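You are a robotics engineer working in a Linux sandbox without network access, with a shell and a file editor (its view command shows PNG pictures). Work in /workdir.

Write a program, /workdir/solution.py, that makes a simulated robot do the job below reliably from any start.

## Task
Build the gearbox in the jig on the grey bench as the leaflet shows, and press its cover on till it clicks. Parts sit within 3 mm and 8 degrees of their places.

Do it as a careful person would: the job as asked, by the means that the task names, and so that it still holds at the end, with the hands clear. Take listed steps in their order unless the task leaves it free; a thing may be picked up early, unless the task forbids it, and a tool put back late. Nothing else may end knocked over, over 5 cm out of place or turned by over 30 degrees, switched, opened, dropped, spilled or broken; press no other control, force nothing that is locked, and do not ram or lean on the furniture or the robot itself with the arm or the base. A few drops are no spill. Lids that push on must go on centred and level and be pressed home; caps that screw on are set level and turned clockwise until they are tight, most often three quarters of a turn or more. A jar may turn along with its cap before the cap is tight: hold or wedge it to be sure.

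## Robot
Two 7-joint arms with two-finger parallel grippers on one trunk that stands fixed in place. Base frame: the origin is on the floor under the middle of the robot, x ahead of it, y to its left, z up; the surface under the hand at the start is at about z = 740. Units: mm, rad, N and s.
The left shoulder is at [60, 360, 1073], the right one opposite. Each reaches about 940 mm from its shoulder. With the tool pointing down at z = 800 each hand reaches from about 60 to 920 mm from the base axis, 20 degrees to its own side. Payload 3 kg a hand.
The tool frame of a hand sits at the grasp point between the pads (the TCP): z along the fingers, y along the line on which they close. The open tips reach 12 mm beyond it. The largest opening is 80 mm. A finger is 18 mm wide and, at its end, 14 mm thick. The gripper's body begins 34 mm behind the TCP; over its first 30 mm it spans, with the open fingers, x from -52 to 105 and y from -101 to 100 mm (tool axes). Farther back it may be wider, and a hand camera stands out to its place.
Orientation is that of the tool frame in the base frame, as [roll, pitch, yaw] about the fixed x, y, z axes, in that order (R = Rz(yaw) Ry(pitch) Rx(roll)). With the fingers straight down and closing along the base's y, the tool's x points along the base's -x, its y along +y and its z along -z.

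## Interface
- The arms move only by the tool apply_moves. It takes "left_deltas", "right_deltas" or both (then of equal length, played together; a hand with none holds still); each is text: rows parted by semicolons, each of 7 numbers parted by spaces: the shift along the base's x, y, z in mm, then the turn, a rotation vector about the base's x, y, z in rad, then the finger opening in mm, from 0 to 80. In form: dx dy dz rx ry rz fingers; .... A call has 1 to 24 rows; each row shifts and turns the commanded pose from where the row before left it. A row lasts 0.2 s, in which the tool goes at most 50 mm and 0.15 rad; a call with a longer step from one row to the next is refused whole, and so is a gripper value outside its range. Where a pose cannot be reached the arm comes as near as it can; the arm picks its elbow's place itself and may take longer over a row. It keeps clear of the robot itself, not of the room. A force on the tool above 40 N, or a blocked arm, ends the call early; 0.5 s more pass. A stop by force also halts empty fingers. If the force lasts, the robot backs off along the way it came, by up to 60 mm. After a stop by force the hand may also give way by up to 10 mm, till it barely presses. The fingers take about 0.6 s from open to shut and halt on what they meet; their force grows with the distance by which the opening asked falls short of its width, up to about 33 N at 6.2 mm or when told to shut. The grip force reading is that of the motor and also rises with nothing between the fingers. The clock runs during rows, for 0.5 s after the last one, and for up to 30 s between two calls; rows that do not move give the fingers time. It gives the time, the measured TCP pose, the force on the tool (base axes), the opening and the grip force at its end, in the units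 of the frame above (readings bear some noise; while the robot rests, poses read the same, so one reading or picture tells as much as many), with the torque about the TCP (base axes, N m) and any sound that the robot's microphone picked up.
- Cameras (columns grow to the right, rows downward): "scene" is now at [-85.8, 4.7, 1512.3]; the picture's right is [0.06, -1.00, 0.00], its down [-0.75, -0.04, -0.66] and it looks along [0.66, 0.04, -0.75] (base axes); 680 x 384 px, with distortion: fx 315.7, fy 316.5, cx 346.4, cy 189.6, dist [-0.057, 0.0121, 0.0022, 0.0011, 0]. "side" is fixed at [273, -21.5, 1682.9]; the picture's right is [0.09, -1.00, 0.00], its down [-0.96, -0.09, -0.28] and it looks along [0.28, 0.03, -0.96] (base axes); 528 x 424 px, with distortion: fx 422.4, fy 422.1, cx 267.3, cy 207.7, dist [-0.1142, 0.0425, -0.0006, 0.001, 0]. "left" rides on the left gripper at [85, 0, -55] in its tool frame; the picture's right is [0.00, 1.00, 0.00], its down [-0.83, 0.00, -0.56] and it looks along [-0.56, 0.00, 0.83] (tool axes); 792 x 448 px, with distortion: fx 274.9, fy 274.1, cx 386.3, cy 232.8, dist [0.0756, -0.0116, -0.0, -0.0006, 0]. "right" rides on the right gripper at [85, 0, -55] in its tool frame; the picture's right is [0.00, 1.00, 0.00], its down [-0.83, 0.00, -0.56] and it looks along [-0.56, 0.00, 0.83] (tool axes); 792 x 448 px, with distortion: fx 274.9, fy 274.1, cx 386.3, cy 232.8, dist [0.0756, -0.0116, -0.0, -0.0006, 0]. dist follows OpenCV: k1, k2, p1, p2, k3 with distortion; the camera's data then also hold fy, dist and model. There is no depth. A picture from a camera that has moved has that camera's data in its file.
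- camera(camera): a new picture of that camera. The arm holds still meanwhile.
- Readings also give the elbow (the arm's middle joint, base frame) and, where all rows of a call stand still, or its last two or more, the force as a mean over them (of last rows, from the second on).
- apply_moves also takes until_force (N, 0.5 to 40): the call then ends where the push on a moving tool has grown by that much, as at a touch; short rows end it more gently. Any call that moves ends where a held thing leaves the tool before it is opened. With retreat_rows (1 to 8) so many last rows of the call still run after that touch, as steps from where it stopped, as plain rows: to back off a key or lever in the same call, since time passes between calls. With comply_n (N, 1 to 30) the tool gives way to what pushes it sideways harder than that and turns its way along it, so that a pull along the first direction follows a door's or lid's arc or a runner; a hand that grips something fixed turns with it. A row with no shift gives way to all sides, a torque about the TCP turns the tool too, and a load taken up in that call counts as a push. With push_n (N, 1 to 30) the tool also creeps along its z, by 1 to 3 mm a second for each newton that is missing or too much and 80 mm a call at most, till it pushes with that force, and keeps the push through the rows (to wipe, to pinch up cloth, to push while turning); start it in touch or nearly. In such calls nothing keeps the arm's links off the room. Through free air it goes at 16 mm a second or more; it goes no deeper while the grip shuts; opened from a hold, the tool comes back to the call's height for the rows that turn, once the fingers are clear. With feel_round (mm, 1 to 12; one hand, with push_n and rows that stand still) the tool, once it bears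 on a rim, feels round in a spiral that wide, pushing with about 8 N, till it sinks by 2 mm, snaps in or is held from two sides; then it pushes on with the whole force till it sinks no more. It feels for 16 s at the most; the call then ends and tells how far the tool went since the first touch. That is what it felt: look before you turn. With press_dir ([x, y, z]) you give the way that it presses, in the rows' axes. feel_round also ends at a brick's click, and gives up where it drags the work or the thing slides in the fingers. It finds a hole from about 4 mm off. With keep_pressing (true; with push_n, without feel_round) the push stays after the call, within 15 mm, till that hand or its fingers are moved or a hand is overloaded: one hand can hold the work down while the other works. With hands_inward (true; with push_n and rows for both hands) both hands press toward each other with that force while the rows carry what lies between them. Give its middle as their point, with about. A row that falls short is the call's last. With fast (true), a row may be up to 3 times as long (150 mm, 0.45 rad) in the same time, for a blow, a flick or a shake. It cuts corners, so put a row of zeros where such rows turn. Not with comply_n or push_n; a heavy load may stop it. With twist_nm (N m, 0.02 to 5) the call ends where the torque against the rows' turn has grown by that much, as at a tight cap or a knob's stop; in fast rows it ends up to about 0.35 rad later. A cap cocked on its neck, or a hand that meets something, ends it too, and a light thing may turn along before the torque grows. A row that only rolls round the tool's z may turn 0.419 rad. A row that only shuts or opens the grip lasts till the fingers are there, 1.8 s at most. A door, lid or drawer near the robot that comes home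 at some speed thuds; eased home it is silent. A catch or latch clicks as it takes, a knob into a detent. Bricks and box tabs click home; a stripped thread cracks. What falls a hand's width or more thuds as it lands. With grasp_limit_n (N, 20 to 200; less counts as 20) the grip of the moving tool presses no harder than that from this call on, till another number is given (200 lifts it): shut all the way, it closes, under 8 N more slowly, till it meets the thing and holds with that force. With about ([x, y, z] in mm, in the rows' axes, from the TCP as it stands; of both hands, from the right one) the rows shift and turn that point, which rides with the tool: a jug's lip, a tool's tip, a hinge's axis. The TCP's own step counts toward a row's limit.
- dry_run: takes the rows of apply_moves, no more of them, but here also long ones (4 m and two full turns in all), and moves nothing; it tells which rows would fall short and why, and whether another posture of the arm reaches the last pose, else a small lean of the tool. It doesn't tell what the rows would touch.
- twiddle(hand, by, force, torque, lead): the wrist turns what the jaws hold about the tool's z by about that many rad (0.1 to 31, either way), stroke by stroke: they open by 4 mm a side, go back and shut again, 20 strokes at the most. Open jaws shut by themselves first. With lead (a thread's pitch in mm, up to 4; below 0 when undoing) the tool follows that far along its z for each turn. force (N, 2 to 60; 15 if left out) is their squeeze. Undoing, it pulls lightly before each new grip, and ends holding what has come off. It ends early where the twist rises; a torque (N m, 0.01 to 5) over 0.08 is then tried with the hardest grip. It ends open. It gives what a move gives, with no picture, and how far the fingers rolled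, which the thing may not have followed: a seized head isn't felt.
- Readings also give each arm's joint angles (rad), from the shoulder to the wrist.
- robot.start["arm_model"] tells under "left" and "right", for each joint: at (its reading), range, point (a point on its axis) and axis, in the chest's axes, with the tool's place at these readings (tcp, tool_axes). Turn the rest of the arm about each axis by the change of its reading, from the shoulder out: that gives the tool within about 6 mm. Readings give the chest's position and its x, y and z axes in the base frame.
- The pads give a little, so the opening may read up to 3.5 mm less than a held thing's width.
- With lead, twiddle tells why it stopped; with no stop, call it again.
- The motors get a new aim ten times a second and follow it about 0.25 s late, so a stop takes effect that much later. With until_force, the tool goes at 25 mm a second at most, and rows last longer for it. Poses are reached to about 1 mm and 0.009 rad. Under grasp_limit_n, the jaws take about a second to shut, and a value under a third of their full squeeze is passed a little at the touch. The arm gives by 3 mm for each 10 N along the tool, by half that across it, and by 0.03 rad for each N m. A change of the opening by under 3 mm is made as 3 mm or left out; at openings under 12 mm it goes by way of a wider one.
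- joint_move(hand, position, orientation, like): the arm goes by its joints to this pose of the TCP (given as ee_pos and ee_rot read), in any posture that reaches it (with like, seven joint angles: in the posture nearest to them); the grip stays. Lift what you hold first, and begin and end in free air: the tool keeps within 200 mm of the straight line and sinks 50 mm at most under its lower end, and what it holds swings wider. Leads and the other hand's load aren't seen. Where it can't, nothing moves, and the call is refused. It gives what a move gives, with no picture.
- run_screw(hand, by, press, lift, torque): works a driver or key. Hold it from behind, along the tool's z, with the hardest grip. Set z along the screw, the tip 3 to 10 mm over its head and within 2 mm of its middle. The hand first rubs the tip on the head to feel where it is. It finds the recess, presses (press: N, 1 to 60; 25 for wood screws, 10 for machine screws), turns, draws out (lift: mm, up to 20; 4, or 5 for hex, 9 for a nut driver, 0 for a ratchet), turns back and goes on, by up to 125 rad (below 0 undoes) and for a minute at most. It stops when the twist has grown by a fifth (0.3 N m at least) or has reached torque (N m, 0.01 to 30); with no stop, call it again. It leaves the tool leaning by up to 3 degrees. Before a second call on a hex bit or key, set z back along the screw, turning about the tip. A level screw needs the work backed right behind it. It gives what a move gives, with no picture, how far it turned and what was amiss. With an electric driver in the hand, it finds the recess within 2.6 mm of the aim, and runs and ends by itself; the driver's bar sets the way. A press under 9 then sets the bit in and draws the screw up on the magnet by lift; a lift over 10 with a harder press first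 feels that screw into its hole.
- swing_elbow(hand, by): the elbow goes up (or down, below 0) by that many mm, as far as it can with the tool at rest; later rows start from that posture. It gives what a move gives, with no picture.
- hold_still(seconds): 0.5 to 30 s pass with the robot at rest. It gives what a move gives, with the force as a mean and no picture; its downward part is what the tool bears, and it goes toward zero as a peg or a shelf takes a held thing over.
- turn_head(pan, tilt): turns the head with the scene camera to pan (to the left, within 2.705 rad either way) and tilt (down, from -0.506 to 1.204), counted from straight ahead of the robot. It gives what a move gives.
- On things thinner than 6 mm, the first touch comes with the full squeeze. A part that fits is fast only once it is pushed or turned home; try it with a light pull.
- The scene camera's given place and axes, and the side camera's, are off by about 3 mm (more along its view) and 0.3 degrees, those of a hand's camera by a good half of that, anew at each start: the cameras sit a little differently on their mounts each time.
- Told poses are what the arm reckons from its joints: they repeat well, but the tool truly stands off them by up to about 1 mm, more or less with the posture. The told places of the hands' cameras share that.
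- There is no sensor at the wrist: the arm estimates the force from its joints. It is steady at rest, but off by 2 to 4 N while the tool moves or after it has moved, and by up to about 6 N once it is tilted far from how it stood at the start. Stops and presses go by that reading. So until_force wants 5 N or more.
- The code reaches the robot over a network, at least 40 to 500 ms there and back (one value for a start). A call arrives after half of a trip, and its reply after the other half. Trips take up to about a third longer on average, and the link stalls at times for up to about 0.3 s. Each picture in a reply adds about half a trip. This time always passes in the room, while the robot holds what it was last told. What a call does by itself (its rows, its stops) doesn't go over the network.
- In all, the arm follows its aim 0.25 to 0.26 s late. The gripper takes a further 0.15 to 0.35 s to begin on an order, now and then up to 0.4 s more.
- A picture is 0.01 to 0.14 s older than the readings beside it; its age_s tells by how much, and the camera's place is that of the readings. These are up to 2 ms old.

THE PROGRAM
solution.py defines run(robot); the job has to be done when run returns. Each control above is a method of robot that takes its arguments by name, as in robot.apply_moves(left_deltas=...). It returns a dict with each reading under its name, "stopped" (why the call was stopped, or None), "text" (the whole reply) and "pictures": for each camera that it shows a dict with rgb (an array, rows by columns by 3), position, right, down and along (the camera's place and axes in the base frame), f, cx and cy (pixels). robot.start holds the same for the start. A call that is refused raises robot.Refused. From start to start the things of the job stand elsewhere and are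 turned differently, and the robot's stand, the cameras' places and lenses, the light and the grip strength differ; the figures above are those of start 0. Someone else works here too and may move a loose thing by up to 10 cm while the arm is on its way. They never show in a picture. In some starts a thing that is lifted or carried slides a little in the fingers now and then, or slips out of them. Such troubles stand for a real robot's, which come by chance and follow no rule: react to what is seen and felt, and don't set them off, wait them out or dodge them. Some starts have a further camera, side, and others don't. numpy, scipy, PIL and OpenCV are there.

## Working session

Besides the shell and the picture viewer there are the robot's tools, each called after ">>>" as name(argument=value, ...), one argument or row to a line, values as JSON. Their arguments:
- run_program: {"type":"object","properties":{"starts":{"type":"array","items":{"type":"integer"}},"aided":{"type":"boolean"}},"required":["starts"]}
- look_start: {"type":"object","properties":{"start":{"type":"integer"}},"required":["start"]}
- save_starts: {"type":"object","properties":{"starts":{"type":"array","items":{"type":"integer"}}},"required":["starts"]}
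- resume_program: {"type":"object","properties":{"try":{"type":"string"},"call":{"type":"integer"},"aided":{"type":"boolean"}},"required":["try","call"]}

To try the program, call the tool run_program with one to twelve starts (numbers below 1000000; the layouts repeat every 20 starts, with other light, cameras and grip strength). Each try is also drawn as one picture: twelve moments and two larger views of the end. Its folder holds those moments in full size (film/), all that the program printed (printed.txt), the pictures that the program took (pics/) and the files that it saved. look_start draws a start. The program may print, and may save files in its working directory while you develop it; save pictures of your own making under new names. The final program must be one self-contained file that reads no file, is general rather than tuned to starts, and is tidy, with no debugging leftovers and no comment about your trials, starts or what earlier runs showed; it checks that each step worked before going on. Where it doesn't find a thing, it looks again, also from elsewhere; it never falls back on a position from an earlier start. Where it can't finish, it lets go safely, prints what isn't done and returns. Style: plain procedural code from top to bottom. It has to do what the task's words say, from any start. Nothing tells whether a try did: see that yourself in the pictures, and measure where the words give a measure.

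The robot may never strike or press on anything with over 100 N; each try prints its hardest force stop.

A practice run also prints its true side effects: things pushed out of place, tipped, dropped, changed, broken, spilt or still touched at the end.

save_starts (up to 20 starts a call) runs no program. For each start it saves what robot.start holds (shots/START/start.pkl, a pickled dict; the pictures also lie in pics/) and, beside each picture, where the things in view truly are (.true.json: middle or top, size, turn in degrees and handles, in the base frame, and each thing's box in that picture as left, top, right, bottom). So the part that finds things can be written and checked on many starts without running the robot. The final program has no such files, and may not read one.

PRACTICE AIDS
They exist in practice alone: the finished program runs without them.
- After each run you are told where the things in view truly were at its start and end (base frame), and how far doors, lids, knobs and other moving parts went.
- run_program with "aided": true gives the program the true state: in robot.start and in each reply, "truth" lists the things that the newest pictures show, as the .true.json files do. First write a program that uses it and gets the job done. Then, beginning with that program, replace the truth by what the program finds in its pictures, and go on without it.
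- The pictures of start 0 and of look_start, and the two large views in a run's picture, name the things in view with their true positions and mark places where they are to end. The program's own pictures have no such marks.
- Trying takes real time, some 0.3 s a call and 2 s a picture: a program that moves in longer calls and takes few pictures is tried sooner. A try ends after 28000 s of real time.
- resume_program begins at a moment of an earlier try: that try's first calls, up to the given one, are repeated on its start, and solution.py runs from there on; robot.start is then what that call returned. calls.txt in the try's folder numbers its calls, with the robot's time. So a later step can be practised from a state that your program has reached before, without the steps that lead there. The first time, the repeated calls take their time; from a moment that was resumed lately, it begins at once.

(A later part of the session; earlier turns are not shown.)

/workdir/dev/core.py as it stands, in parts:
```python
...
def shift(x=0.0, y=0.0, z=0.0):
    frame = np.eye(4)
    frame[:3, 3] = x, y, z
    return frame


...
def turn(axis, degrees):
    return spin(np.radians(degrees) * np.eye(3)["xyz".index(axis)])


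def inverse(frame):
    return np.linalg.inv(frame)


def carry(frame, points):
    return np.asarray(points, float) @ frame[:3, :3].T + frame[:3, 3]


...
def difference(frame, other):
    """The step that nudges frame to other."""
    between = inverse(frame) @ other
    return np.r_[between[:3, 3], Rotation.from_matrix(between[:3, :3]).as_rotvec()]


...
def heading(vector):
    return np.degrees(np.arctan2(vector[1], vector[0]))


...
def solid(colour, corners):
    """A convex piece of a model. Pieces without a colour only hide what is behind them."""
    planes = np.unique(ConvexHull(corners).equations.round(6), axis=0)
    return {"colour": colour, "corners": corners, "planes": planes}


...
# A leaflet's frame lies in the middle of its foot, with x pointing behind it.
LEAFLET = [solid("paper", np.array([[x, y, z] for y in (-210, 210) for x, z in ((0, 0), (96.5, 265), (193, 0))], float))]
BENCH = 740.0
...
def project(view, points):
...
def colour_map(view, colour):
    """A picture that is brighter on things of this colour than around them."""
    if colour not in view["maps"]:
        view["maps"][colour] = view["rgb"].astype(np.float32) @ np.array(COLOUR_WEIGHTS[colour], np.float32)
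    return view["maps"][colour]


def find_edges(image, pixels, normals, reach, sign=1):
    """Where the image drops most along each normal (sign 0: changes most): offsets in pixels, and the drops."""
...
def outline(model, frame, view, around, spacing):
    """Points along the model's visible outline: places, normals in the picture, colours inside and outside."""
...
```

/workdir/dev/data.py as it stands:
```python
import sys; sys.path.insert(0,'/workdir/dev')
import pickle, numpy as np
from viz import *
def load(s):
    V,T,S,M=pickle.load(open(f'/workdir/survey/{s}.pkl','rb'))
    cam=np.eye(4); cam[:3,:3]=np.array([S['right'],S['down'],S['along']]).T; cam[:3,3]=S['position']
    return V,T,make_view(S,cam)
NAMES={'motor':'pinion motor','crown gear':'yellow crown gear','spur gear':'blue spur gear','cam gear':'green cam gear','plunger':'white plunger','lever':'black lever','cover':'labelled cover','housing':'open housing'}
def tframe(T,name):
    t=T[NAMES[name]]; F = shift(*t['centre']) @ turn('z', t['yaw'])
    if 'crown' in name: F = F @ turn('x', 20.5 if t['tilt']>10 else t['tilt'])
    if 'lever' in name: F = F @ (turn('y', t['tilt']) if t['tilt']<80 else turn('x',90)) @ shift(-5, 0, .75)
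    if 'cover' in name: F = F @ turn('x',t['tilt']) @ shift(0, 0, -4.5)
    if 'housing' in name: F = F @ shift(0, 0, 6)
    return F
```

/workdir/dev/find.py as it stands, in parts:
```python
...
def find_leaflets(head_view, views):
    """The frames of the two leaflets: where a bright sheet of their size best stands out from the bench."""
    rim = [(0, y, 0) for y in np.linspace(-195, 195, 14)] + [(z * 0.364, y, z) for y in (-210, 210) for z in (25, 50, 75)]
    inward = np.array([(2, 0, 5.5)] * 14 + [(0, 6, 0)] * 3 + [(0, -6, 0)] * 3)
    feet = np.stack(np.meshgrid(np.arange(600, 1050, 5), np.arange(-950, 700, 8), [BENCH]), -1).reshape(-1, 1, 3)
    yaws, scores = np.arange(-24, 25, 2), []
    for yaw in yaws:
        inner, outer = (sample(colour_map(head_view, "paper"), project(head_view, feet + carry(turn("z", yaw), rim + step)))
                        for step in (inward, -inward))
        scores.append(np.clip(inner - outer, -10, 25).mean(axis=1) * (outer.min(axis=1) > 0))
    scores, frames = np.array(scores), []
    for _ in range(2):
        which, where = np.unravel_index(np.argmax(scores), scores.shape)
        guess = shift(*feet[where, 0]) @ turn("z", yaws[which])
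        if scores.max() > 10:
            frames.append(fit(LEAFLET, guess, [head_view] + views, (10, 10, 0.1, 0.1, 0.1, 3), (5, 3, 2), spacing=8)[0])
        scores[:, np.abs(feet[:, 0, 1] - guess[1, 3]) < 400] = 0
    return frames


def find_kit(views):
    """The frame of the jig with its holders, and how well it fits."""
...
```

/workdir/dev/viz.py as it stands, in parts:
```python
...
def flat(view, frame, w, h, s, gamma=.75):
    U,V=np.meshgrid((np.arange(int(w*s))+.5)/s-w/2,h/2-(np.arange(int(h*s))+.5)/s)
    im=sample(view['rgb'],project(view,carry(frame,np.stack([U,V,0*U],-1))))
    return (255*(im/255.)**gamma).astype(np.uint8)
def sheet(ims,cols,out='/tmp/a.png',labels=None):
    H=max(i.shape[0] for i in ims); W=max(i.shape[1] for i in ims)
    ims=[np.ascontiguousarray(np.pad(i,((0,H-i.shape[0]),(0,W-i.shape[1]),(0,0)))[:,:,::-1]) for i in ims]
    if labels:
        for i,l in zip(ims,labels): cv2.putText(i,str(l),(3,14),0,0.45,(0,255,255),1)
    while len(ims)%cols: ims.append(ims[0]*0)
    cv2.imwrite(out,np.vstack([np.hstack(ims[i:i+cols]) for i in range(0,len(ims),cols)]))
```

>>> run_program(
  starts=[10,11,12,13,14,15,16,17,18,19],
  aided=true,
)

```text
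start 10: the program ran to its end; ended at 140 s after 87 calls; force stops 0; side effects: none; picture: runs/019_start10/film.png
truly, at the start (base frame, mm): pinion motor middle [597.0, 108.0, 748.0], turned -96.0 degrees; yellow crown gear middle [783.0, 163.0, 745.0], turned 127.0 degrees; blue spur gear middle [675.0, 297.0, 760.0], turned -90.0 degrees; green cam gear middle [675.0, 213.0, 760.0], turned -90.0 degrees; white plunger middle [675.0, -60.0, 757.0], turned 90.0 degrees; black lever middle [699.0, -123.0, 747.0], turned 87.0 degrees; labelled cover middle [737.0, -106.0, 744.0], turned -83.0 degrees; pond disc middle [700.0, -305.0, 754.0], turned -90.0 degrees; orange fish middle [830.0, -260.0, 759.0], turned -140.0 degrees; orange fish middle [830.0, -304.0, 759.0], turned -90.0 degrees; open housing middle [715.0, 80.0, 754.0], turned -90.0 degrees; orange fish middle [830.0, -348.0, 759.0], turned -40.0 degrees; purple fish middle [830.0, -392.0, 759.0], turned -115.0 degrees; purple fish middle [830.0, -436.0, 759.0], turned -65.0 degrees; gearbox leaflet middle [929.0, 132.0, 873.0], turned -86.0 degrees
truly, at the end (base frame, mm): pinion motor middle [597.0, 108.0, 748.0], turned -96.0 degrees; yellow crown gear middle [783.0, 163.0, 745.0], turned 127.0 degrees; green cam gear middle [675.0, 213.0, 760.0], turned -90.0 degrees; white plunger middle [675.0, -60.0, 757.0], turned 90.0 degrees; black lever middle [699.0, -123.0, 747.0], turned 87.0 degrees; labelled cover middle [737.0, -106.0, 744.0], turned -83.0 degrees; game motor middle [666.0, -680.0, 748.0], turned -4.0 degrees; game tub middle [715.0, -519.0, 755.0], turned -90.0 degrees; pond disc middle [700.0, -305.0, 754.0], turned -90.0 degrees

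start 11: the program ran to its end; ended at 129 s after 87 calls; force stops 0; side effects: none; picture: runs/019_start11/film.png
truly, at the start (base frame, mm): pinion motor middle [700.0, 175.0, 748.0], turned -172.0 degrees; yellow crown gear middle [600.0, 126.0, 745.0], turned 139.0 degrees; blue spur gear middle [625.0, 247.0, 760.0], turned -90.0 degrees; green cam gear middle [625.0, 163.0, 760.0], turned -90.0 degrees; white plunger middle [625.0, -110.0, 757.0], turned 90.0 degrees; black lever middle [715.0, 5.0, 747.0], turned 1.0 degrees; labelled cover middle [674.0, -184.0, 744.0], turned -96.0 degrees; pond disc middle [650.0, -355.0, 754.0], turned -90.0 degrees; orange fish middle [780.0, -310.0, 759.0], turned -140.0 degrees; orange fish middle [780.0, -354.0, 759.0], turned -90.0 degrees; orange fish middle [780.0, -398.0, 759.0], turned -40.0 degrees; open housing middle [665.0, 30.0, 754.0], turned -90.0 degrees; purple fish middle [780.0, -442.0, 759.0], turned -115.0 degrees; gearbox leaflet middle [896.0, 80.0, 873.0], turned -96.0 degrees; purple fish middle [780.0, -486.0, 759.0], turned -65.0 degrees; purple fish middle [780.0, -530.0, 759.0], turned -15.0 degrees
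truly, at the end (base frame, mm): pinion motor middle [700.0, 175.0, 748.0], turned -172.0 degrees; yellow crown gear middle [600.0, 126.0, 745.0], turned 139.0 degrees; blue spur gear middle [625.0, 247.0, 760.0], turned -90.0 degrees; green cam gear middle [625.0, 163.0, 760.0], turned -90.0 degrees; white plunger middle [625.0, -110.0, 757.0], turned 90.0 degrees; black lever middle [715.0, 5.0, 747.0], turned 1.0 degrees; labelled cover middle [674.0, -184.0, 744.0], turned -96.0 degrees; game tub middle [665.0, -569.0, 755.0], turned -90.0 degrees; pond disc middle [650.0, -355.0, 754.0], turned -90.0 degrees; game motor middle [616.0, -731.0, 748.0], turned -4.0 degrees; purple fish middle [780.0, -486.0, 759.0], turned -65.0 degrees

start 12: the program ran to its end; ended at 118 s after 87 calls; force stops 0; side effects: none; picture: runs/019_start12/film.png
truly, at the start (base frame, mm): pinion motor middle [715.0, 307.0, 748.0], turned -58.0 degrees; yellow crown gear middle [587.0, -59.0, 745.0], turned -1.0 degrees; blue spur gear middle [675.0, 247.0, 760.0], turned -90.0 degrees; green cam gear middle [675.0, 163.0, 760.0], turned -90.0 degrees; white plunger middle [675.0, -110.0, 757.0], turned 90.0 degrees; black lever middle [717.0, -75.0, 747.0], turned -14.0 degrees; labelled cover middle [775.0, -135.0, 754.0], turned -90.0 degrees; open housing middle [715.0, 30.0, 754.0], turned -90.0 degrees; pond disc middle [700.0, -355.0, 754.0], turned -90.0 degrees
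truly, at the end (base frame, mm): pinion motor middle [715.0, 307.0, 748.0], turned -58.0 degrees; yellow crown gear middle [587.0, -59.0, 745.0], turned -1.0 degrees; blue spur gear middle [675.0, 247.0, 760.0], turned -90.0 degrees; green cam gear middle [675.0, 163.0, 760.0], turned -90.0 degrees; white plunger middle [675.0, -110.0, 757.0], turned 90.0 degrees; black lever middle [717.0, -75.0, 747.0], turned -14.0 degrees; labelled cover middle [775.0, -135.0, 754.0], turned -90.0 degrees; game tub middle [715.0, -569.0, 755.0], turned -90.0 degrees; pond disc middle [700.0, -355.0, 754.0], turned -90.0 degrees; game motor middle [666.0, -730.0, 748.0], turned -4.0 degrees

start 13: the program ran to its end; ended at 109 s after 87 calls; force stops 0; side effects: none; picture: runs/019_start13/film.png
truly, at the start (base frame, mm): pinion motor middle [678.0, 113.0, 748.0], turned 133.0 degrees; yellow crown gear middle [719.0, -94.0, 745.0], turned 68.0 degrees; blue spur gear middle [575.0, 197.0, 760.0], turned -90.0 degrees; green cam gear middle [575.0, 113.0, 760.0], turned -90.0 degrees; white plunger middle [575.0, -160.0, 757.0], turned 90.0 degrees; black lever middle [634.0, -180.0, 747.0], turned 36.0 degrees; labelled cover middle [675.0, -185.0, 754.0], turned -90.0 degrees; open housing middle [615.0, -20.0, 754.0], turned -90.0 degrees; pond disc middle [600.0, -405.0, 754.0], turned -90.0 degrees; orange fish middle [730.0, -360.0, 759.0], turned -140.0 degrees; orange fish middle [730.0, -404.0, 759.0], turned -90.0 degrees; orange fish middle [730.0, -448.0, 759.0], turned -40.0 degrees; gearbox leaflet middle [877.0, -17.0, 873.0], turned -98.0 degrees; purple fish middle [730.0, -492.0, 759.0], turned -115.0 degrees
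truly, at the end (base frame, mm): pinion motor middle [678.0, 113.0, 748.0], turned 133.0 degrees; yellow crown gear middle [719.0, -94.0, 745.0], turned 68.0 degrees; blue spur gear middle [575.0, 197.0, 760.0], turned -90.0 degrees; green cam gear middle [575.0, 113.0, 760.0], turned -90.0 degrees; white plunger middle [575.0, -160.0, 757.0], turned 90.0 degrees; black lever middle [634.0, -180.0, 747.0], turned 36.0 degrees; labelled cover middle [675.0, -185.0, 754.0], turned -90.0 degrees; pond disc middle [600.0, -405.0, 754.0], turned -90.0 degrees; game tub middle [615.0, -619.0, 755.0], turned -90.0 degrees; purple fish middle [730.0, -492.0, 759.0], turned -115.0 degrees; game motor middle [566.0, -781.0, 748.0], turned -4.0 degrees; purple fish middle [730.0, -536.0, 759.0], turned -65.0 degrees; orange fish middle [730.0, -448.0, 759.0], turned -40.0 degrees; purple fish middle [730.0, -580.0, 759.0], turned -15.0 degrees; orange fish middle [730.0, -404.0, 759.0], turned -90.0 degrees; orange fish middle [730.0, -360.0, 759.0], turned -140.0 degrees

start 14: the program ran to its end; ended at 118 s after 87 calls; force stops 0; side effects: none; picture: runs/019_start14/film.png
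truly, at the start (base frame, mm): pinion motor middle [515.0, 97.0, 748.0], turned -17.0 degrees; yellow crown gear middle [548.0, -153.0, 746.0], turned 128.0 degrees; blue spur gear middle [575.0, 197.0, 760.0], turned -90.0 degrees; green cam gear middle [575.0, 113.0, 760.0], turned -90.0 degrees; white plunger middle [575.0, -160.0, 757.0], turned 90.0 degrees; black lever middle [513.0, -240.0, 747.0], turned 118.0 degrees; labelled cover middle [675.0, -185.0, 754.0], turned -90.0 degrees; orange fish middle [730.0, -360.0, 759.0], turned -140.0 degrees; open housing middle [615.0, -20.0, 754.0], turned -90.0 degrees; pond disc middle [600.0, -405.0, 754.0], turned -90.0 degrees; orange fish middle [730.0, -404.0, 759.0], turned -90.0 degrees; gearbox leaflet middle [854.0, -62.0, 873.0], turned -78.0 degrees; orange fish middle [730.0, -448.0, 759.0], turned -40.0 degrees; purple fish middle [730.0, -492.0, 759.0], turned -115.0 degrees
truly, at the end (base frame, mm): pinion motor middle [515.0, 97.0, 748.0], turned -17.0 degrees; yellow crown gear middle [548.0, -153.0, 746.0], turned 128.0 degrees; blue spur gear middle [575.0, 197.0, 760.0], turned -90.0 degrees; green cam gear middle [575.0, 113.0, 760.0], turned -90.0 degrees; white plunger middle [575.0, -160.0, 757.0], turned 90.0 degrees; black lever middle [513.0, -240.0, 747.0], turned 118.0 degrees; labelled cover middle [675.0, -185.0, 754.0], turned -90.0 degrees; pond disc middle [600.0, -405.0, 754.0], turned -90.0 degrees; game tub middle [615.0, -619.0, 755.0], turned -90.0 degrees; purple fish middle [730.0, -492.0, 759.0], turned -115.0 degrees; game motor middle [566.0, -781.0, 748.0], turned -4.0 degrees; purple fish middle [730.0, -536.0, 759.0], turned -65.0 degrees; orange fish middle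 [730.0, -448.0, 759.0], turned -40.0 degrees; purple fish middle [730.0, -580.0, 759.0], turned -15.0 degrees; orange fish middle [730.0, -404.0, 759.0], turned -90.0 degrees; orange fish middle [730.0, -360.0, 759.0], turned -140.0 degrees

start 15: the program ran to its end; ended at 120 s after 87 calls; force stops 0; side effects: none; picture: runs/019_start15/film.png
truly, at the start (base frame, mm): pinion motor middle [518.0, -28.0, 748.0], turned 33.0 degrees; yellow crown gear middle [649.0, 150.0, 745.0], turned 37.0 degrees; blue spur gear middle [575.0, 197.0, 760.0], turned -90.0 degrees; green cam gear middle [575.0, 113.0, 760.0], turned -90.0 degrees; white plunger middle [575.0, -160.0, 757.0], turned 90.0 degrees; black lever middle [543.0, -69.0, 747.0], turned -176.0 degrees; labelled cover middle [676.0, -181.0, 754.0], turned -93.0 degrees; pond disc middle [600.0, -405.0, 754.0], turned -90.0 degrees; orange fish middle [730.0, -360.0, 759.0], turned -140.0 degrees; orange fish middle [730.0, -404.0, 759.0], turned -90.0 degrees; orange fish middle [730.0, -448.0, 759.0], turned -40.0 degrees; purple fish middle [730.0, -492.0, 759.0], turned -115.0 degrees; purple fish middle [730.0, -536.0, 759.0], turned -65.0 degrees; open housing middle [615.0, -20.0, 754.0], turned -90.0 degrees; gearbox leaflet middle [850.0, -94.0, 873.0], turned -87.0 degrees; purple fish middle [730.0, -580.0, 759.0], turned -15.0 degrees
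truly, at the end (base frame, mm): pinion motor middle [518.0, -28.0, 748.0], turned 33.0 degrees; yellow crown gear middle [649.0, 150.0, 745.0], turned 37.0 degrees; green cam gear middle [575.0, 113.0, 760.0], turned -90.0 degrees; white plunger middle [575.0, -160.0, 757.0], turned 90.0 degrees; black lever middle [543.0, -69.0, 747.0], turned -176.0 degrees; labelled cover middle [676.0, -181.0, 754.0], turned -93.0 degrees; pond disc middle [600.0, -405.0, 754.0], turned -90.0 degrees; game tub middle [615.0, -619.0, 755.0], turned -90.0 degrees; game motor middle [566.0, -781.0, 748.0], turned -4.0 degrees; purple fish middle [730.0, -492.0, 759.0], turned -115.0 degrees; purple fish middle [730.0, -536.0, 759.0], turned -65.0 degrees; orange fish middle [730.0, -448.0, 759.0], turned -40.0 degrees; purple fish middle [730.0, -580.0, 759.0], turned -15.0 degrees; orange fish middle [730.0, -404.0, 759.0], turned -90.0 degrees; orange fish middle [730.0, -360.0, 759.0], turned -140.0 degrees

start 16: the program ran to its end; ended at 151 s after 88 calls; force stops 0; side effects: none; picture: runs/019_start16/film.png
truly, at the start (base frame, mm): pinion motor middle [596.0, 63.0, 748.0], turned -36.0 degrees; yellow crown gear middle [761.0, 215.0, 745.0], turned 145.0 degrees; blue spur gear middle [675.0, 197.0, 760.0], turned -90.0 degrees; green cam gear middle [675.0, 113.0, 760.0], turned -90.0 degrees; white plunger middle [675.0, -160.0, 757.0], turned 90.0 degrees; black lever middle [792.0, 82.0, 747.0], turned -133.0 degrees; labelled cover middle [777.0, -62.0, 744.0], turned -91.0 degrees; pond disc middle [700.0, -405.0, 754.0], turned -90.0 degrees; open housing middle [715.0, -20.0, 754.0], turned -90.0 degrees; orange fish middle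 [830.0, -360.0, 759.0], turned -140.0 degrees; orange fish middle [830.0, -404.0, 759.0], turned -90.0 degrees
truly, at the end (base frame, mm): pinion motor middle [575.0, 111.0, 748.0], turned -46.0 degrees; yellow crown gear middle [761.0, 215.0, 745.0], turned 145.0 degrees; blue spur gear middle [675.0, 197.0, 760.0], turned -90.0 degrees; green cam gear middle [675.0, 113.0, 760.0], turned -90.0 degrees; white plunger middle [675.0, -160.0, 757.0], turned 90.0 degrees; black lever middle [792.0, 82.0, 747.0], turned -133.0 degrees; labelled cover middle [777.0, -62.0, 744.0], turned -91.0 degrees; pond disc middle [700.0, -405.0, 754.0], turned -90.0 degrees; game tub middle [715.0, -620.0, 755.0], turned -90.0 degrees

start 17: the program ran to its end; ended at 127 s after 87 calls; force stops 0; side effects: none; picture: runs/019_start17/film.png
truly, at the start (base frame, mm): pinion motor middle [460.0, -89.0, 748.0], turned 70.0 degrees; yellow crown gear middle [686.0, -49.0, 745.0], turned 88.0 degrees; blue spur gear middle [575.0, 97.0, 760.0], turned -90.0 degrees; green cam gear middle [575.0, 13.0, 760.0], turned -90.0 degrees; white plunger middle [575.0, -260.0, 757.0], turned 90.0 degrees; black lever middle [484.0, -227.0, 747.0], turned 48.0 degrees; labelled cover middle [724.0, -291.0, 744.0], turned -102.0 degrees; open housing middle [615.0, -120.0, 754.0], turned -90.0 degrees; pond disc middle [600.0, -505.0, 754.0], turned -90.0 degrees; orange fish middle [730.0, -460.0, 759.0], turned -140.0 degrees
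truly, at the end (base frame, mm): pinion motor middle [460.0, -89.0, 748.0], turned 70.0 degrees; yellow crown gear middle [686.0, -49.0, 745.0], turned 88.0 degrees; green cam gear middle [575.0, 13.0, 760.0], turned -90.0 degrees; white plunger middle [575.0, -260.0, 757.0], turned 90.0 degrees; black lever middle [484.0, -227.0, 747.0], turned 48.0 degrees; labelled cover middle [724.0, -291.0, 744.0], turned -102.0 degrees; pond disc middle [600.0, -505.0, 754.0], turned -90.0 degrees; game tub middle [615.0, -719.0, 755.0], turned -90.0 degrees; orange fish middle [730.0, -504.0, 759.0], turned -90.0 degrees; orange fish middle [730.0, -460.0, 759.0], turned -140.0 degrees; orange fish middle [730.0, -548.0, 759.0], turned -40.0 degrees; purple fish middle [730.0, -592.0, 759.0], turned -115.0 degrees; purple fish middle [730.0, -636.0, 759.0], turned -65.0 degrees; purple fish middle [730.0, -680.0, 759.0], turned -15.0 degrees

start 18: the program ran to its end; ended at 117 s after 87 calls; force stops 0; side effects: none; picture: runs/019_start18/film.png
truly, at the start (base frame, mm): pinion motor middle [737.0, 244.0, 748.0], turned -75.0 degrees; yellow crown gear middle [780.0, 38.0, 745.0], turned -33.0 degrees; blue spur gear middle [625.0, 197.0, 760.0], turned -90.0 degrees; green cam gear middle [625.0, 113.0, 760.0], turned -90.0 degrees; white plunger middle [625.0, -160.0, 757.0], turned 90.0 degrees; black lever middle [605.0, -54.0, 747.0], turned 104.0 degrees; labelled cover middle [792.0, -155.0, 744.0], turned -95.0 degrees; pond disc middle [650.0, -405.0, 754.0], turned -90.0 degrees; orange fish middle [780.0, -360.0, 759.0], turned -140.0 degrees; orange fish middle [780.0, -404.0, 759.0], turned -90.0 degrees; open housing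 middle [665.0, -20.0, 754.0], turned -90.0 degrees; orange fish middle [780.0, -448.0, 759.0], turned -40.0 degrees; purple fish middle [780.0, -492.0, 759.0], turned -115.0 degrees; purple fish middle [780.0, -536.0, 759.0], turned -65.0 degrees
truly, at the end (base frame, mm): pinion motor middle [737.0, 244.0, 748.0], turned -75.0 degrees; yellow crown gear middle [780.0, 38.0, 745.0], turned -33.0 degrees; green cam gear middle [625.0, 113.0, 760.0], turned -90.0 degrees; white plunger middle [625.0, -160.0, 757.0], turned 90.0 degrees; black lever middle [605.0, -54.0, 747.0], turned 104.0 degrees; labelled cover middle [792.0, -155.0, 744.0], turned -95.0 degrees; pond disc middle [650.0, -405.0, 754.0], turned -90.0 degrees; game tub middle [665.0, -619.0, 755.0], turned -90.0 degrees; game motor middle [616.0, -781.0, 748.0], turned -4.0 degrees; purple fish middle [780.0, -492.0, 759.0], turned -115.0 degrees; purple fish middle [780.0, -536.0, 759.0], turned -65.0 degrees

start 19: the program ran to its end; ended at 134 s after 94 calls; force stops 0; side effects: none; picture: runs/019_start19/film.png
truly, at the start (base frame, mm): pinion motor middle [693.0, 35.0, 748.0], turned -69.0 degrees; yellow crown gear middle [541.0, 104.0, 745.0], turned 150.0 degrees; blue spur gear middle [575.0, 197.0, 760.0], turned -90.0 degrees; green cam gear middle [575.0, 113.0, 760.0], turned -90.0 degrees; white plunger middle [575.0, -160.0, 757.0], turned 90.0 degrees; black lever middle [484.0, -189.0, 747.0], turned 29.0 degrees; labelled cover middle [696.0, -185.0, 750.0], turned -94.0 degrees; pond disc middle [600.0, -405.0, 754.0], turned -90.0 degrees; open housing middle [615.0, -20.0, 754.0], turned -90.0 degrees; orange fish middle [730.0, -360.0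, 759.0], turned -140.0 degrees; orange fish middle [730.0, -404.0, 759.0], turned -90.0 degrees; orange fish middle [730.0, -448.0, 759.0], turned -40.0 degrees; gearbox leaflet middle [843.0, 50.0, 873.0], turned -94.0 degrees; purple fish middle [730.0, -492.0, 759.0], turned -115.0 degrees
truly, at the end (base frame, mm): pinion motor middle [696.0, -34.0, 748.0], turned -74.0 degrees; yellow crown gear middle [541.0, 104.0, 745.0], turned 150.0 degrees; blue spur gear middle [575.0, 197.0, 760.0], turned -90.0 degrees; green cam gear middle [575.0, 113.0, 760.0], turned -90.0 degrees; white plunger middle [575.0, -160.0, 757.0], turned 90.0 degrees; black lever middle [484.0, -189.0, 747.0], turned 29.0 degrees; labelled cover middle [696.0, -185.0, 750.0], turned -94.0 degrees; pond disc middle [600.0, -405.0, 754.0], turned -90.0 degrees; game tub middle [615.0, -619.0, 755.0], turned -90.0 degrees; purple fish middle [730.0, -492.0, 759.0], turned -115.0 degrees; game motor middle [566.0, -781.0, 748.0], turned -4.0 degrees; purple fish middle [730.0, -536.0, 759.0], turned -65.0 degrees; orange fish middle [730.0, -448.0, 759.0], turned -40.0 degrees; purple fish middle [730.0, -580.0, 759.0], turned -15.0 degrees; orange fish middle [730.0, -404.0, 759.0], turned -90.0 degrees; orange fish middle [730.0, -360.0, 759.0], turned -140.0 degrees
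```

```bash
cd /workdir && mkdir -p survey2 && for s in $(seq 0 19); do cp runs/01[89]_start$s/survey.pkl survey2/$s.pkl; cat runs/01[89]_start$s/printed.txt; done; cat >> dev/data.py <<'E'
def load2(s): return pickle.load(open(f'/workdir/survey2/{s}.pkl','rb'))
def dd(a,b):
    d=difference(a,b); d[3:]*=57.3; return d
def leaf(T):
    t=T['gearbox leaflet']; return shift(*t['centre'][:2],740)@turn('z',t['yaw']+90)@shift(-96.5)
E
cat > /tmp/t1.py <<'E'
import sys; sys.path.insert(0,'/workdir/dev')
from data import *
import time
exec(open('/workdir/dev/find.py').read())
for s in range(20):
    V,T,S,C=load2(s)
    t0=time.time(); L=find_leaflets(S,V); t1=time.time()
    K,share=find_kit(V); t2=time.time()
    L.sort(key=lambda f:-f[1,3])
    print(s,len(V),'leaf',dd(leaf(T),L[0])[[0,1,5]],[ (f[:2,3].round().tolist(),round(heading(f[:,0]))) for f in L[1:]],'kit',dd(tframe(T,'housing'),K)[[0,1,5]] if K is not None else None,round(share,2),round(t1-t0,1),round(t2-t1,1))
E
python3 /tmp/t1.py
```

```text
0 8 leaf [10.68 -1.14 -0.31] [([828.0, -627.0], 0)] kit [ 0.09  1.11 -0.15] 0.46 1.5 1.8
1 8 leaf [10.43  0.29  0.97] [([876.0, -622.0], 0)] kit [0.08 1.45 0.1 ] 0.6 1.0 1.6
2 8 leaf [10.19  1.   -0.95] [([869.0, -575.0], 3)] kit [0.73 0.85 0.06] 0.68 1.1 1.6
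3 8 leaf [15.07  6.92 -0.41] [([929.0, -727.0], 5)] kit [0.39 0.86 0.12] 0.65 1.1 1.6
4 8 leaf [ 8.99  2.68 -0.48] [([864.0, -570.0], 0)] kit [0.33 0.37 0.06] 0.61 1.0 1.6
5 8 leaf [ 6.18 -0.09  0.75] [([833.0, -635.0], -15)] kit [0.04 0.78 0.21] 0.55 1.0 2.3
6 8 leaf [ 7.91  7.15 -0.48] [([815.0, -616.0], 0)] kit [0.03 0.4  0.04] 0.72 1.0 1.5
7 8 leaf [ 8.88 -1.79  0.36] [([874.0, -812.0], 22)] kit [-0.34  1.38  0.12] 0.57 1.0 1.6
8 8 leaf [8.19 2.01 0.76] [([817.0, -621.0], 0)] kit [0.14 0.61 0.23] 0.62 1.0 1.6
9 8 leaf [ 7.4  -2.08  0.82] [([814.0, -573.0], -1)] kit [-0.04  0.37  0.26] 0.54 1.0 1.7
10 8 leaf [12.93  6.64 -0.16] [([925.0, -518.0], 1)] kit [ 0.29  1.52 -0.21] 0.51 1.0 1.6
11 8 leaf [ 7.43  1.28 -0.33] [([859.0, -569.0], 4)] kit [-0.31  0.36  0.1 ] 0.63 1.0 1.6
12 8 leaf [10.04  0.66  1.38] [([917.0, -571.0], 1)] kit [-0.77  1.07  0.63] 0.31 1.0 1.6
13 8 leaf [ 8.79 -0.79 -2.01] [([812.0, -629.0], 0)] kit [ 0.12  1.06 -0.39] 0.41 1.0 1.6
14 8 leaf [ 5.33 -2.09  0.28] [([815.0, -624.0], 0)] kit [-0.11  0.2   0.11] 0.63 1.0 1.6
15 8 leaf [ 5.41  0.09 -0.03] [([814.0, -622.0], 0)] kit [-0.48 -0.15  0.23] 0.57 1.1 2.3
16 8 leaf [6.2  5.86 0.7 ] [([917.0, -617.0], 1)] kit [-0.39 -0.42 -0.02] 0.71 1.0 1.6
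17 8 leaf [10.22 -5.01  0.69] [([804.0, -723.0], -5)] kit [-0.3   1.15  0.21] 0.63 1.0 1.6
18 8 leaf [-2.22  6.5  -0.48] [([851.0, -613.0], 1)] kit [-0.03  2.27 -0.02] 0.72 1.0 1.5
19 8 leaf [ 6.19  1.75 -0.01] [([874.0, -814.0], 20)] kit [0.1  0.82 0.18] 0.63 0.9 2.2
```

```bash
cd /workdir && cat > /tmp/t2.py <<'E'
import sys; sys.path.insert(0,'/workdir/dev')
from data import *
exec(open('/workdir/dev/find.py').read())
ims=[]
for s,n in ((6,'cover'),(13,'crown gear'),(19,'motor')):
    V,T,S,C=load2(s)
    L=find_leaflets(S,V)
    for v in (S,C[n][0]):
        im=v['rgb'].copy()
        for f in L+[leaf(T)]:
            for p in project(v,outline(LEAFLET,f,v,[],6 if v is S else 2)[0]).round().astype(int): im[p[1],p[0]]=(255,0,255) if f is not L[0] and f is not L[1] else (0,255,255)
        ims.append(im)
sheet(ims,2)
E
python3 /tmp/t2.py
```

```text
(no output)
```

View /tmp/a.png

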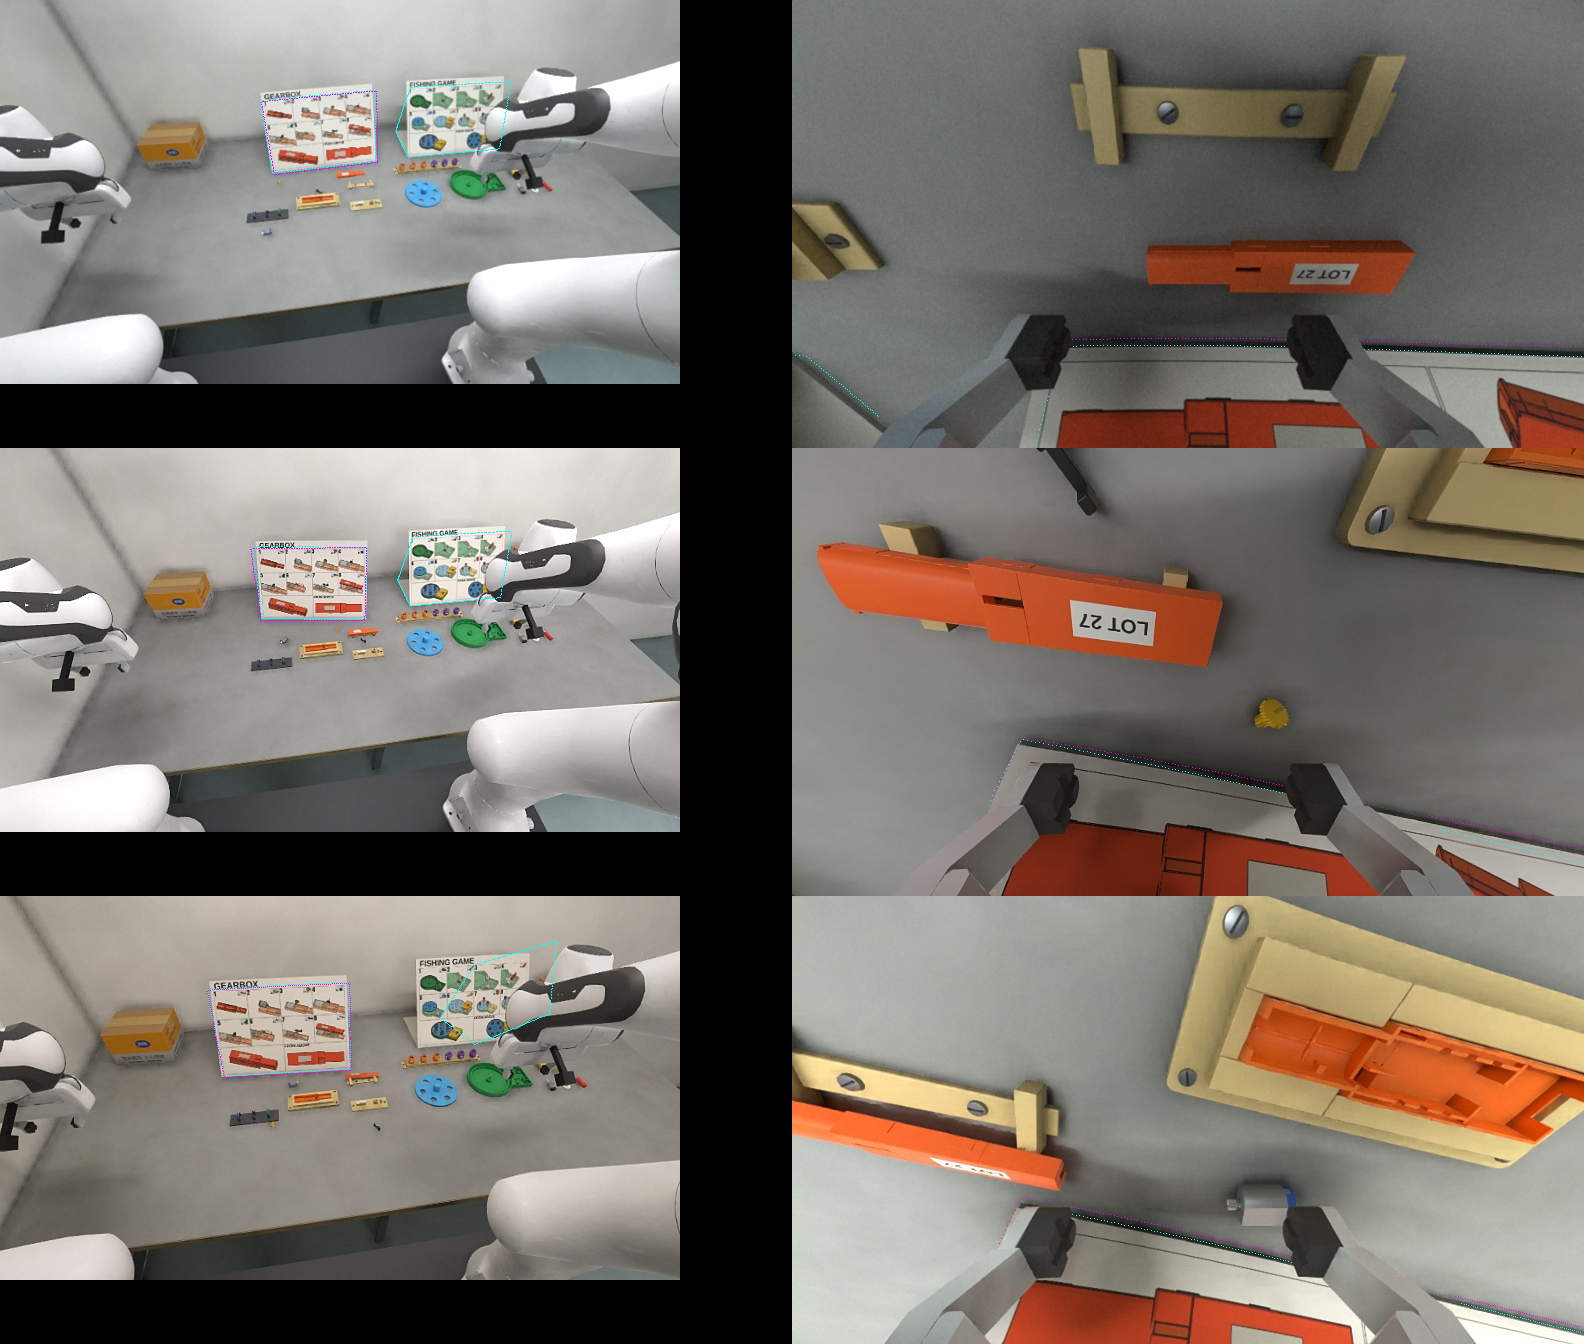

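```bash
cd /workdir && cat > /tmp/t2.py <<'E'
import sys; sys.path.insert(0,'/workdir/dev')
from data import *
from scipy.optimize import least_squares
D=[load2(s) for s in range(20)]
def model(p): return [solid("paper", np.array([[x, y, z] for y in (-p[4], p[4]) for x, z in ((p[0], p[1]), (p[2], p[3]), (p[2], p[3]-3),(p[0]+4,p[1]))], float))]
p=np.array([0,3,125,263,210.])
for it,reach in enumerate((5,4,3,2,2)):
    rows=[];rhs=[]
    for V,T,S,C in D:
        F=leaf(T)
        for v in [S]+V+sum(C.values(),[]):
            try: P,N,_,_=outline(model(p),F,v,[],8)
            except Exception: continue
            if len(P)<3: continue
            px=project(v,P); m,d=find_edges(colour_map(v,'paper'),px,N,reach)
            Lc=carry(inverse(F),P); a=np.clip((Lc[:,2]-p[1])/(p[3]-p[1]),0,1); z=0*a
            J=[]
            for dv in (np.c_[1-a,z,z],np.c_[z,z,1-a],np.c_[a,z,z],np.c_[z,z,a],np.c_[z,Lc[:,1]/p[4],z]):
                J.append(np.sum(N*(project(v,carry(F,Lc+.01*dv))-px),1)/.01)
            w=np.clip((d-5)/12,0,1)/(1+(m/(reach/2))**2)
            rows.append(np.array(J).T*w[:,None]); rhs.append(m*w)
    A=np.vstack(rows); b=np.concatenate(rhs); p=p+np.linalg.lstsq(A,b,rcond=None)[0]; print(p,len(b),np.std(b))
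print(np.degrees(np.arctan2(p[2]-p[0],p[3]-p[1])),np.hypot(p[2]-p[0],p[3]-p[1]))
E
python3 /tmp/t2.py
```

```text
[  0.16   4.53 129.09 261.24 209.82] 12943 0.6926626017744768
[  0.22   4.94 130.34 260.52 209.75] 12637 0.6548739773908782
[  0.22   5.15 130.92 259.63 209.74] 12553 0.5350316841953058
[  0.2    5.25 131.41 258.63 209.75] 12502 0.36558106095174087
[  0.19   5.34 131.69 257.43 209.77] 12496 0.3694838103793814
27.5474796248434 284.3285578723719
```

```bash
cd /workdir && python3 - <<'E'
s=open('dev/core.py').read()
s=s.replace('''for x, z in ((0, 0), (96.5, 265), (193, 0))], float))]''','''for x, z in ((0, 5), (131, 264), (193, 5))], float))]''')
open('dev/core.py','w').write(s)
s=open('dev/find.py').read()
s=s.replace('''    rim = [(0, y, 0) for y in np.linspace(-195, 195, 14)] + [(z * 0.364, y, z) for y in (-210, 210) for z in (25, 50, 75)]
    inward = np.array([(2, 0, 5.5)] * 14''','''    rim = [(0, y, 5) for y in np.linspace(-195, 195, 14)] + [(x, y, 5 + 2 * x) for y in (-210, 210) for x in (10, 20, 30)]
    inward = np.array([(2.7, 0, 5.4)] * 14''')
open('dev/find.py','w').write(s)
E
python3 /tmp/t1.py; cat > /tmp/t2.py <<'E'
import sys; sys.path.insert(0,'/workdir/dev')
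from data import *
ims=[];lab=[]
for s in (0,3,7,10):
    V,T,S,C=load2(s)
    im=flat(S,shift(600,0,740)@turn('z',-90),2400,1200,.33,1).copy()
    for y in range(-1000,1001,200): cv2.line(im,(int((1200-y)*.33),0),(int((1200-y)*.33),396),(255,0,0) if y==0 else (0,0,255),1)
    for x in range(200,1201,200): cv2.line(im,(0,int((1200-x)*.33)),(792,int((1200-x)*.33)),(255,0,0) if x==600 else (0,0,255),1)
    ims.append(im);lab.append(s)
sheet(ims,2,labels=lab)
E
python3 /tmp/t2.py
```

```text
0 8 leaf [ 5.9 -1.6  0.4] [([826.0, -642.0], 5)] kit [ 0.09  1.11 -0.15] 0.46 1.5 1.8
1 8 leaf [3.49 0.61 0.68] [([870.0, -622.0], 2)] kit [0.08 1.45 0.1 ] 0.6 1.1 1.7
2 8 leaf [ 3.21 -0.07 -0.87] [([861.0, -573.0], 1)] kit [0.73 0.85 0.06] 0.68 1.1 1.7
3 8 leaf [ 9.38  7.   -0.33] [([940.0, -868.0], 10)] kit [0.39 0.86 0.12] 0.65 1.1 1.6
4 8 leaf [ 2.96  3.07 -0.78] [([860.0, -570.0], 2)] kit [0.33 0.37 0.06] 0.61 1.2 1.7
5 8 leaf [ 0.69 -1.09  0.77] [([939.0, -931.0], 6)] kit [0.04 0.78 0.21] 0.55 1.0 2.3
6 8 leaf [ 0.92  7.41 -0.5 ] [([812.0, -616.0], 2)] kit [0.03 0.4  0.04] 0.72 1.1 1.7
7 8 leaf [ 2.17 -1.4   0.37] [([875.0, -827.0], 22)] kit [-0.34  1.38  0.12] 0.57 1.0 1.8
8 8 leaf [1.38 1.21 0.75] [([934.0, -927.0], 3)] kit [0.14 0.61 0.23] 0.62 1.1 1.7
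9 8 leaf [ 1.02 -2.34  0.93] [([811.0, -571.0], 0)] kit [-0.04  0.37  0.26] 0.54 1.0 1.6
10 8 leaf [ 7.04  6.59 -0.03] [([918.0, -520.0], 2)] kit [ 0.29  1.52 -0.21] 0.51 1.1 1.8
11 8 leaf [ 0.63  0.75 -0.09] [([853.0, -567.0], 2)] kit [-0.31  0.36  0.1 ] 0.63 1.0 1.7
12 8 leaf [4.95 0.64 0.73] [([913.0, -571.0], 2)] kit [-0.77  1.07  0.63] 0.31 1.0 1.6
13 8 leaf [ 2.61 -1.69 -1.8 ] [([810.0, -629.0], 2)] kit [ 0.12  1.06 -0.39] 0.41 1.1 1.7
14 8 leaf [-0.3  -0.03 -0.16] [([932.0, -932.0], 3)] kit [-0.11  0.2   0.11] 0.63 1.1 1.6
15 8 leaf [-0.25  0.51 -0.15] [([812.0, -624.0], 2)] kit [-0.48 -0.15  0.23] 0.57 1.0 2.3
16 8 leaf [0.92 5.67 0.67] [([913.0, -617.0], 3)] kit [-0.39 -0.42 -0.02] 0.71 1.0 1.6
17 8 leaf [ 3.35 -5.43  0.71] [([888.0, -832.0], 25)] kit [-0.3   1.15  0.21] 0.63 1.0 1.5
18 8 leaf [-1.88  7.77 -2.67] [([852.0, -610.0], 3)] kit [-0.03  2.27 -0.02] 0.72 1.0 1.6
19 8 leaf [0.61 4.11 0.11] [([815.0, -616.0], 2)] kit [0.1  0.82 0.18] 0.63 1.0 2.3
```

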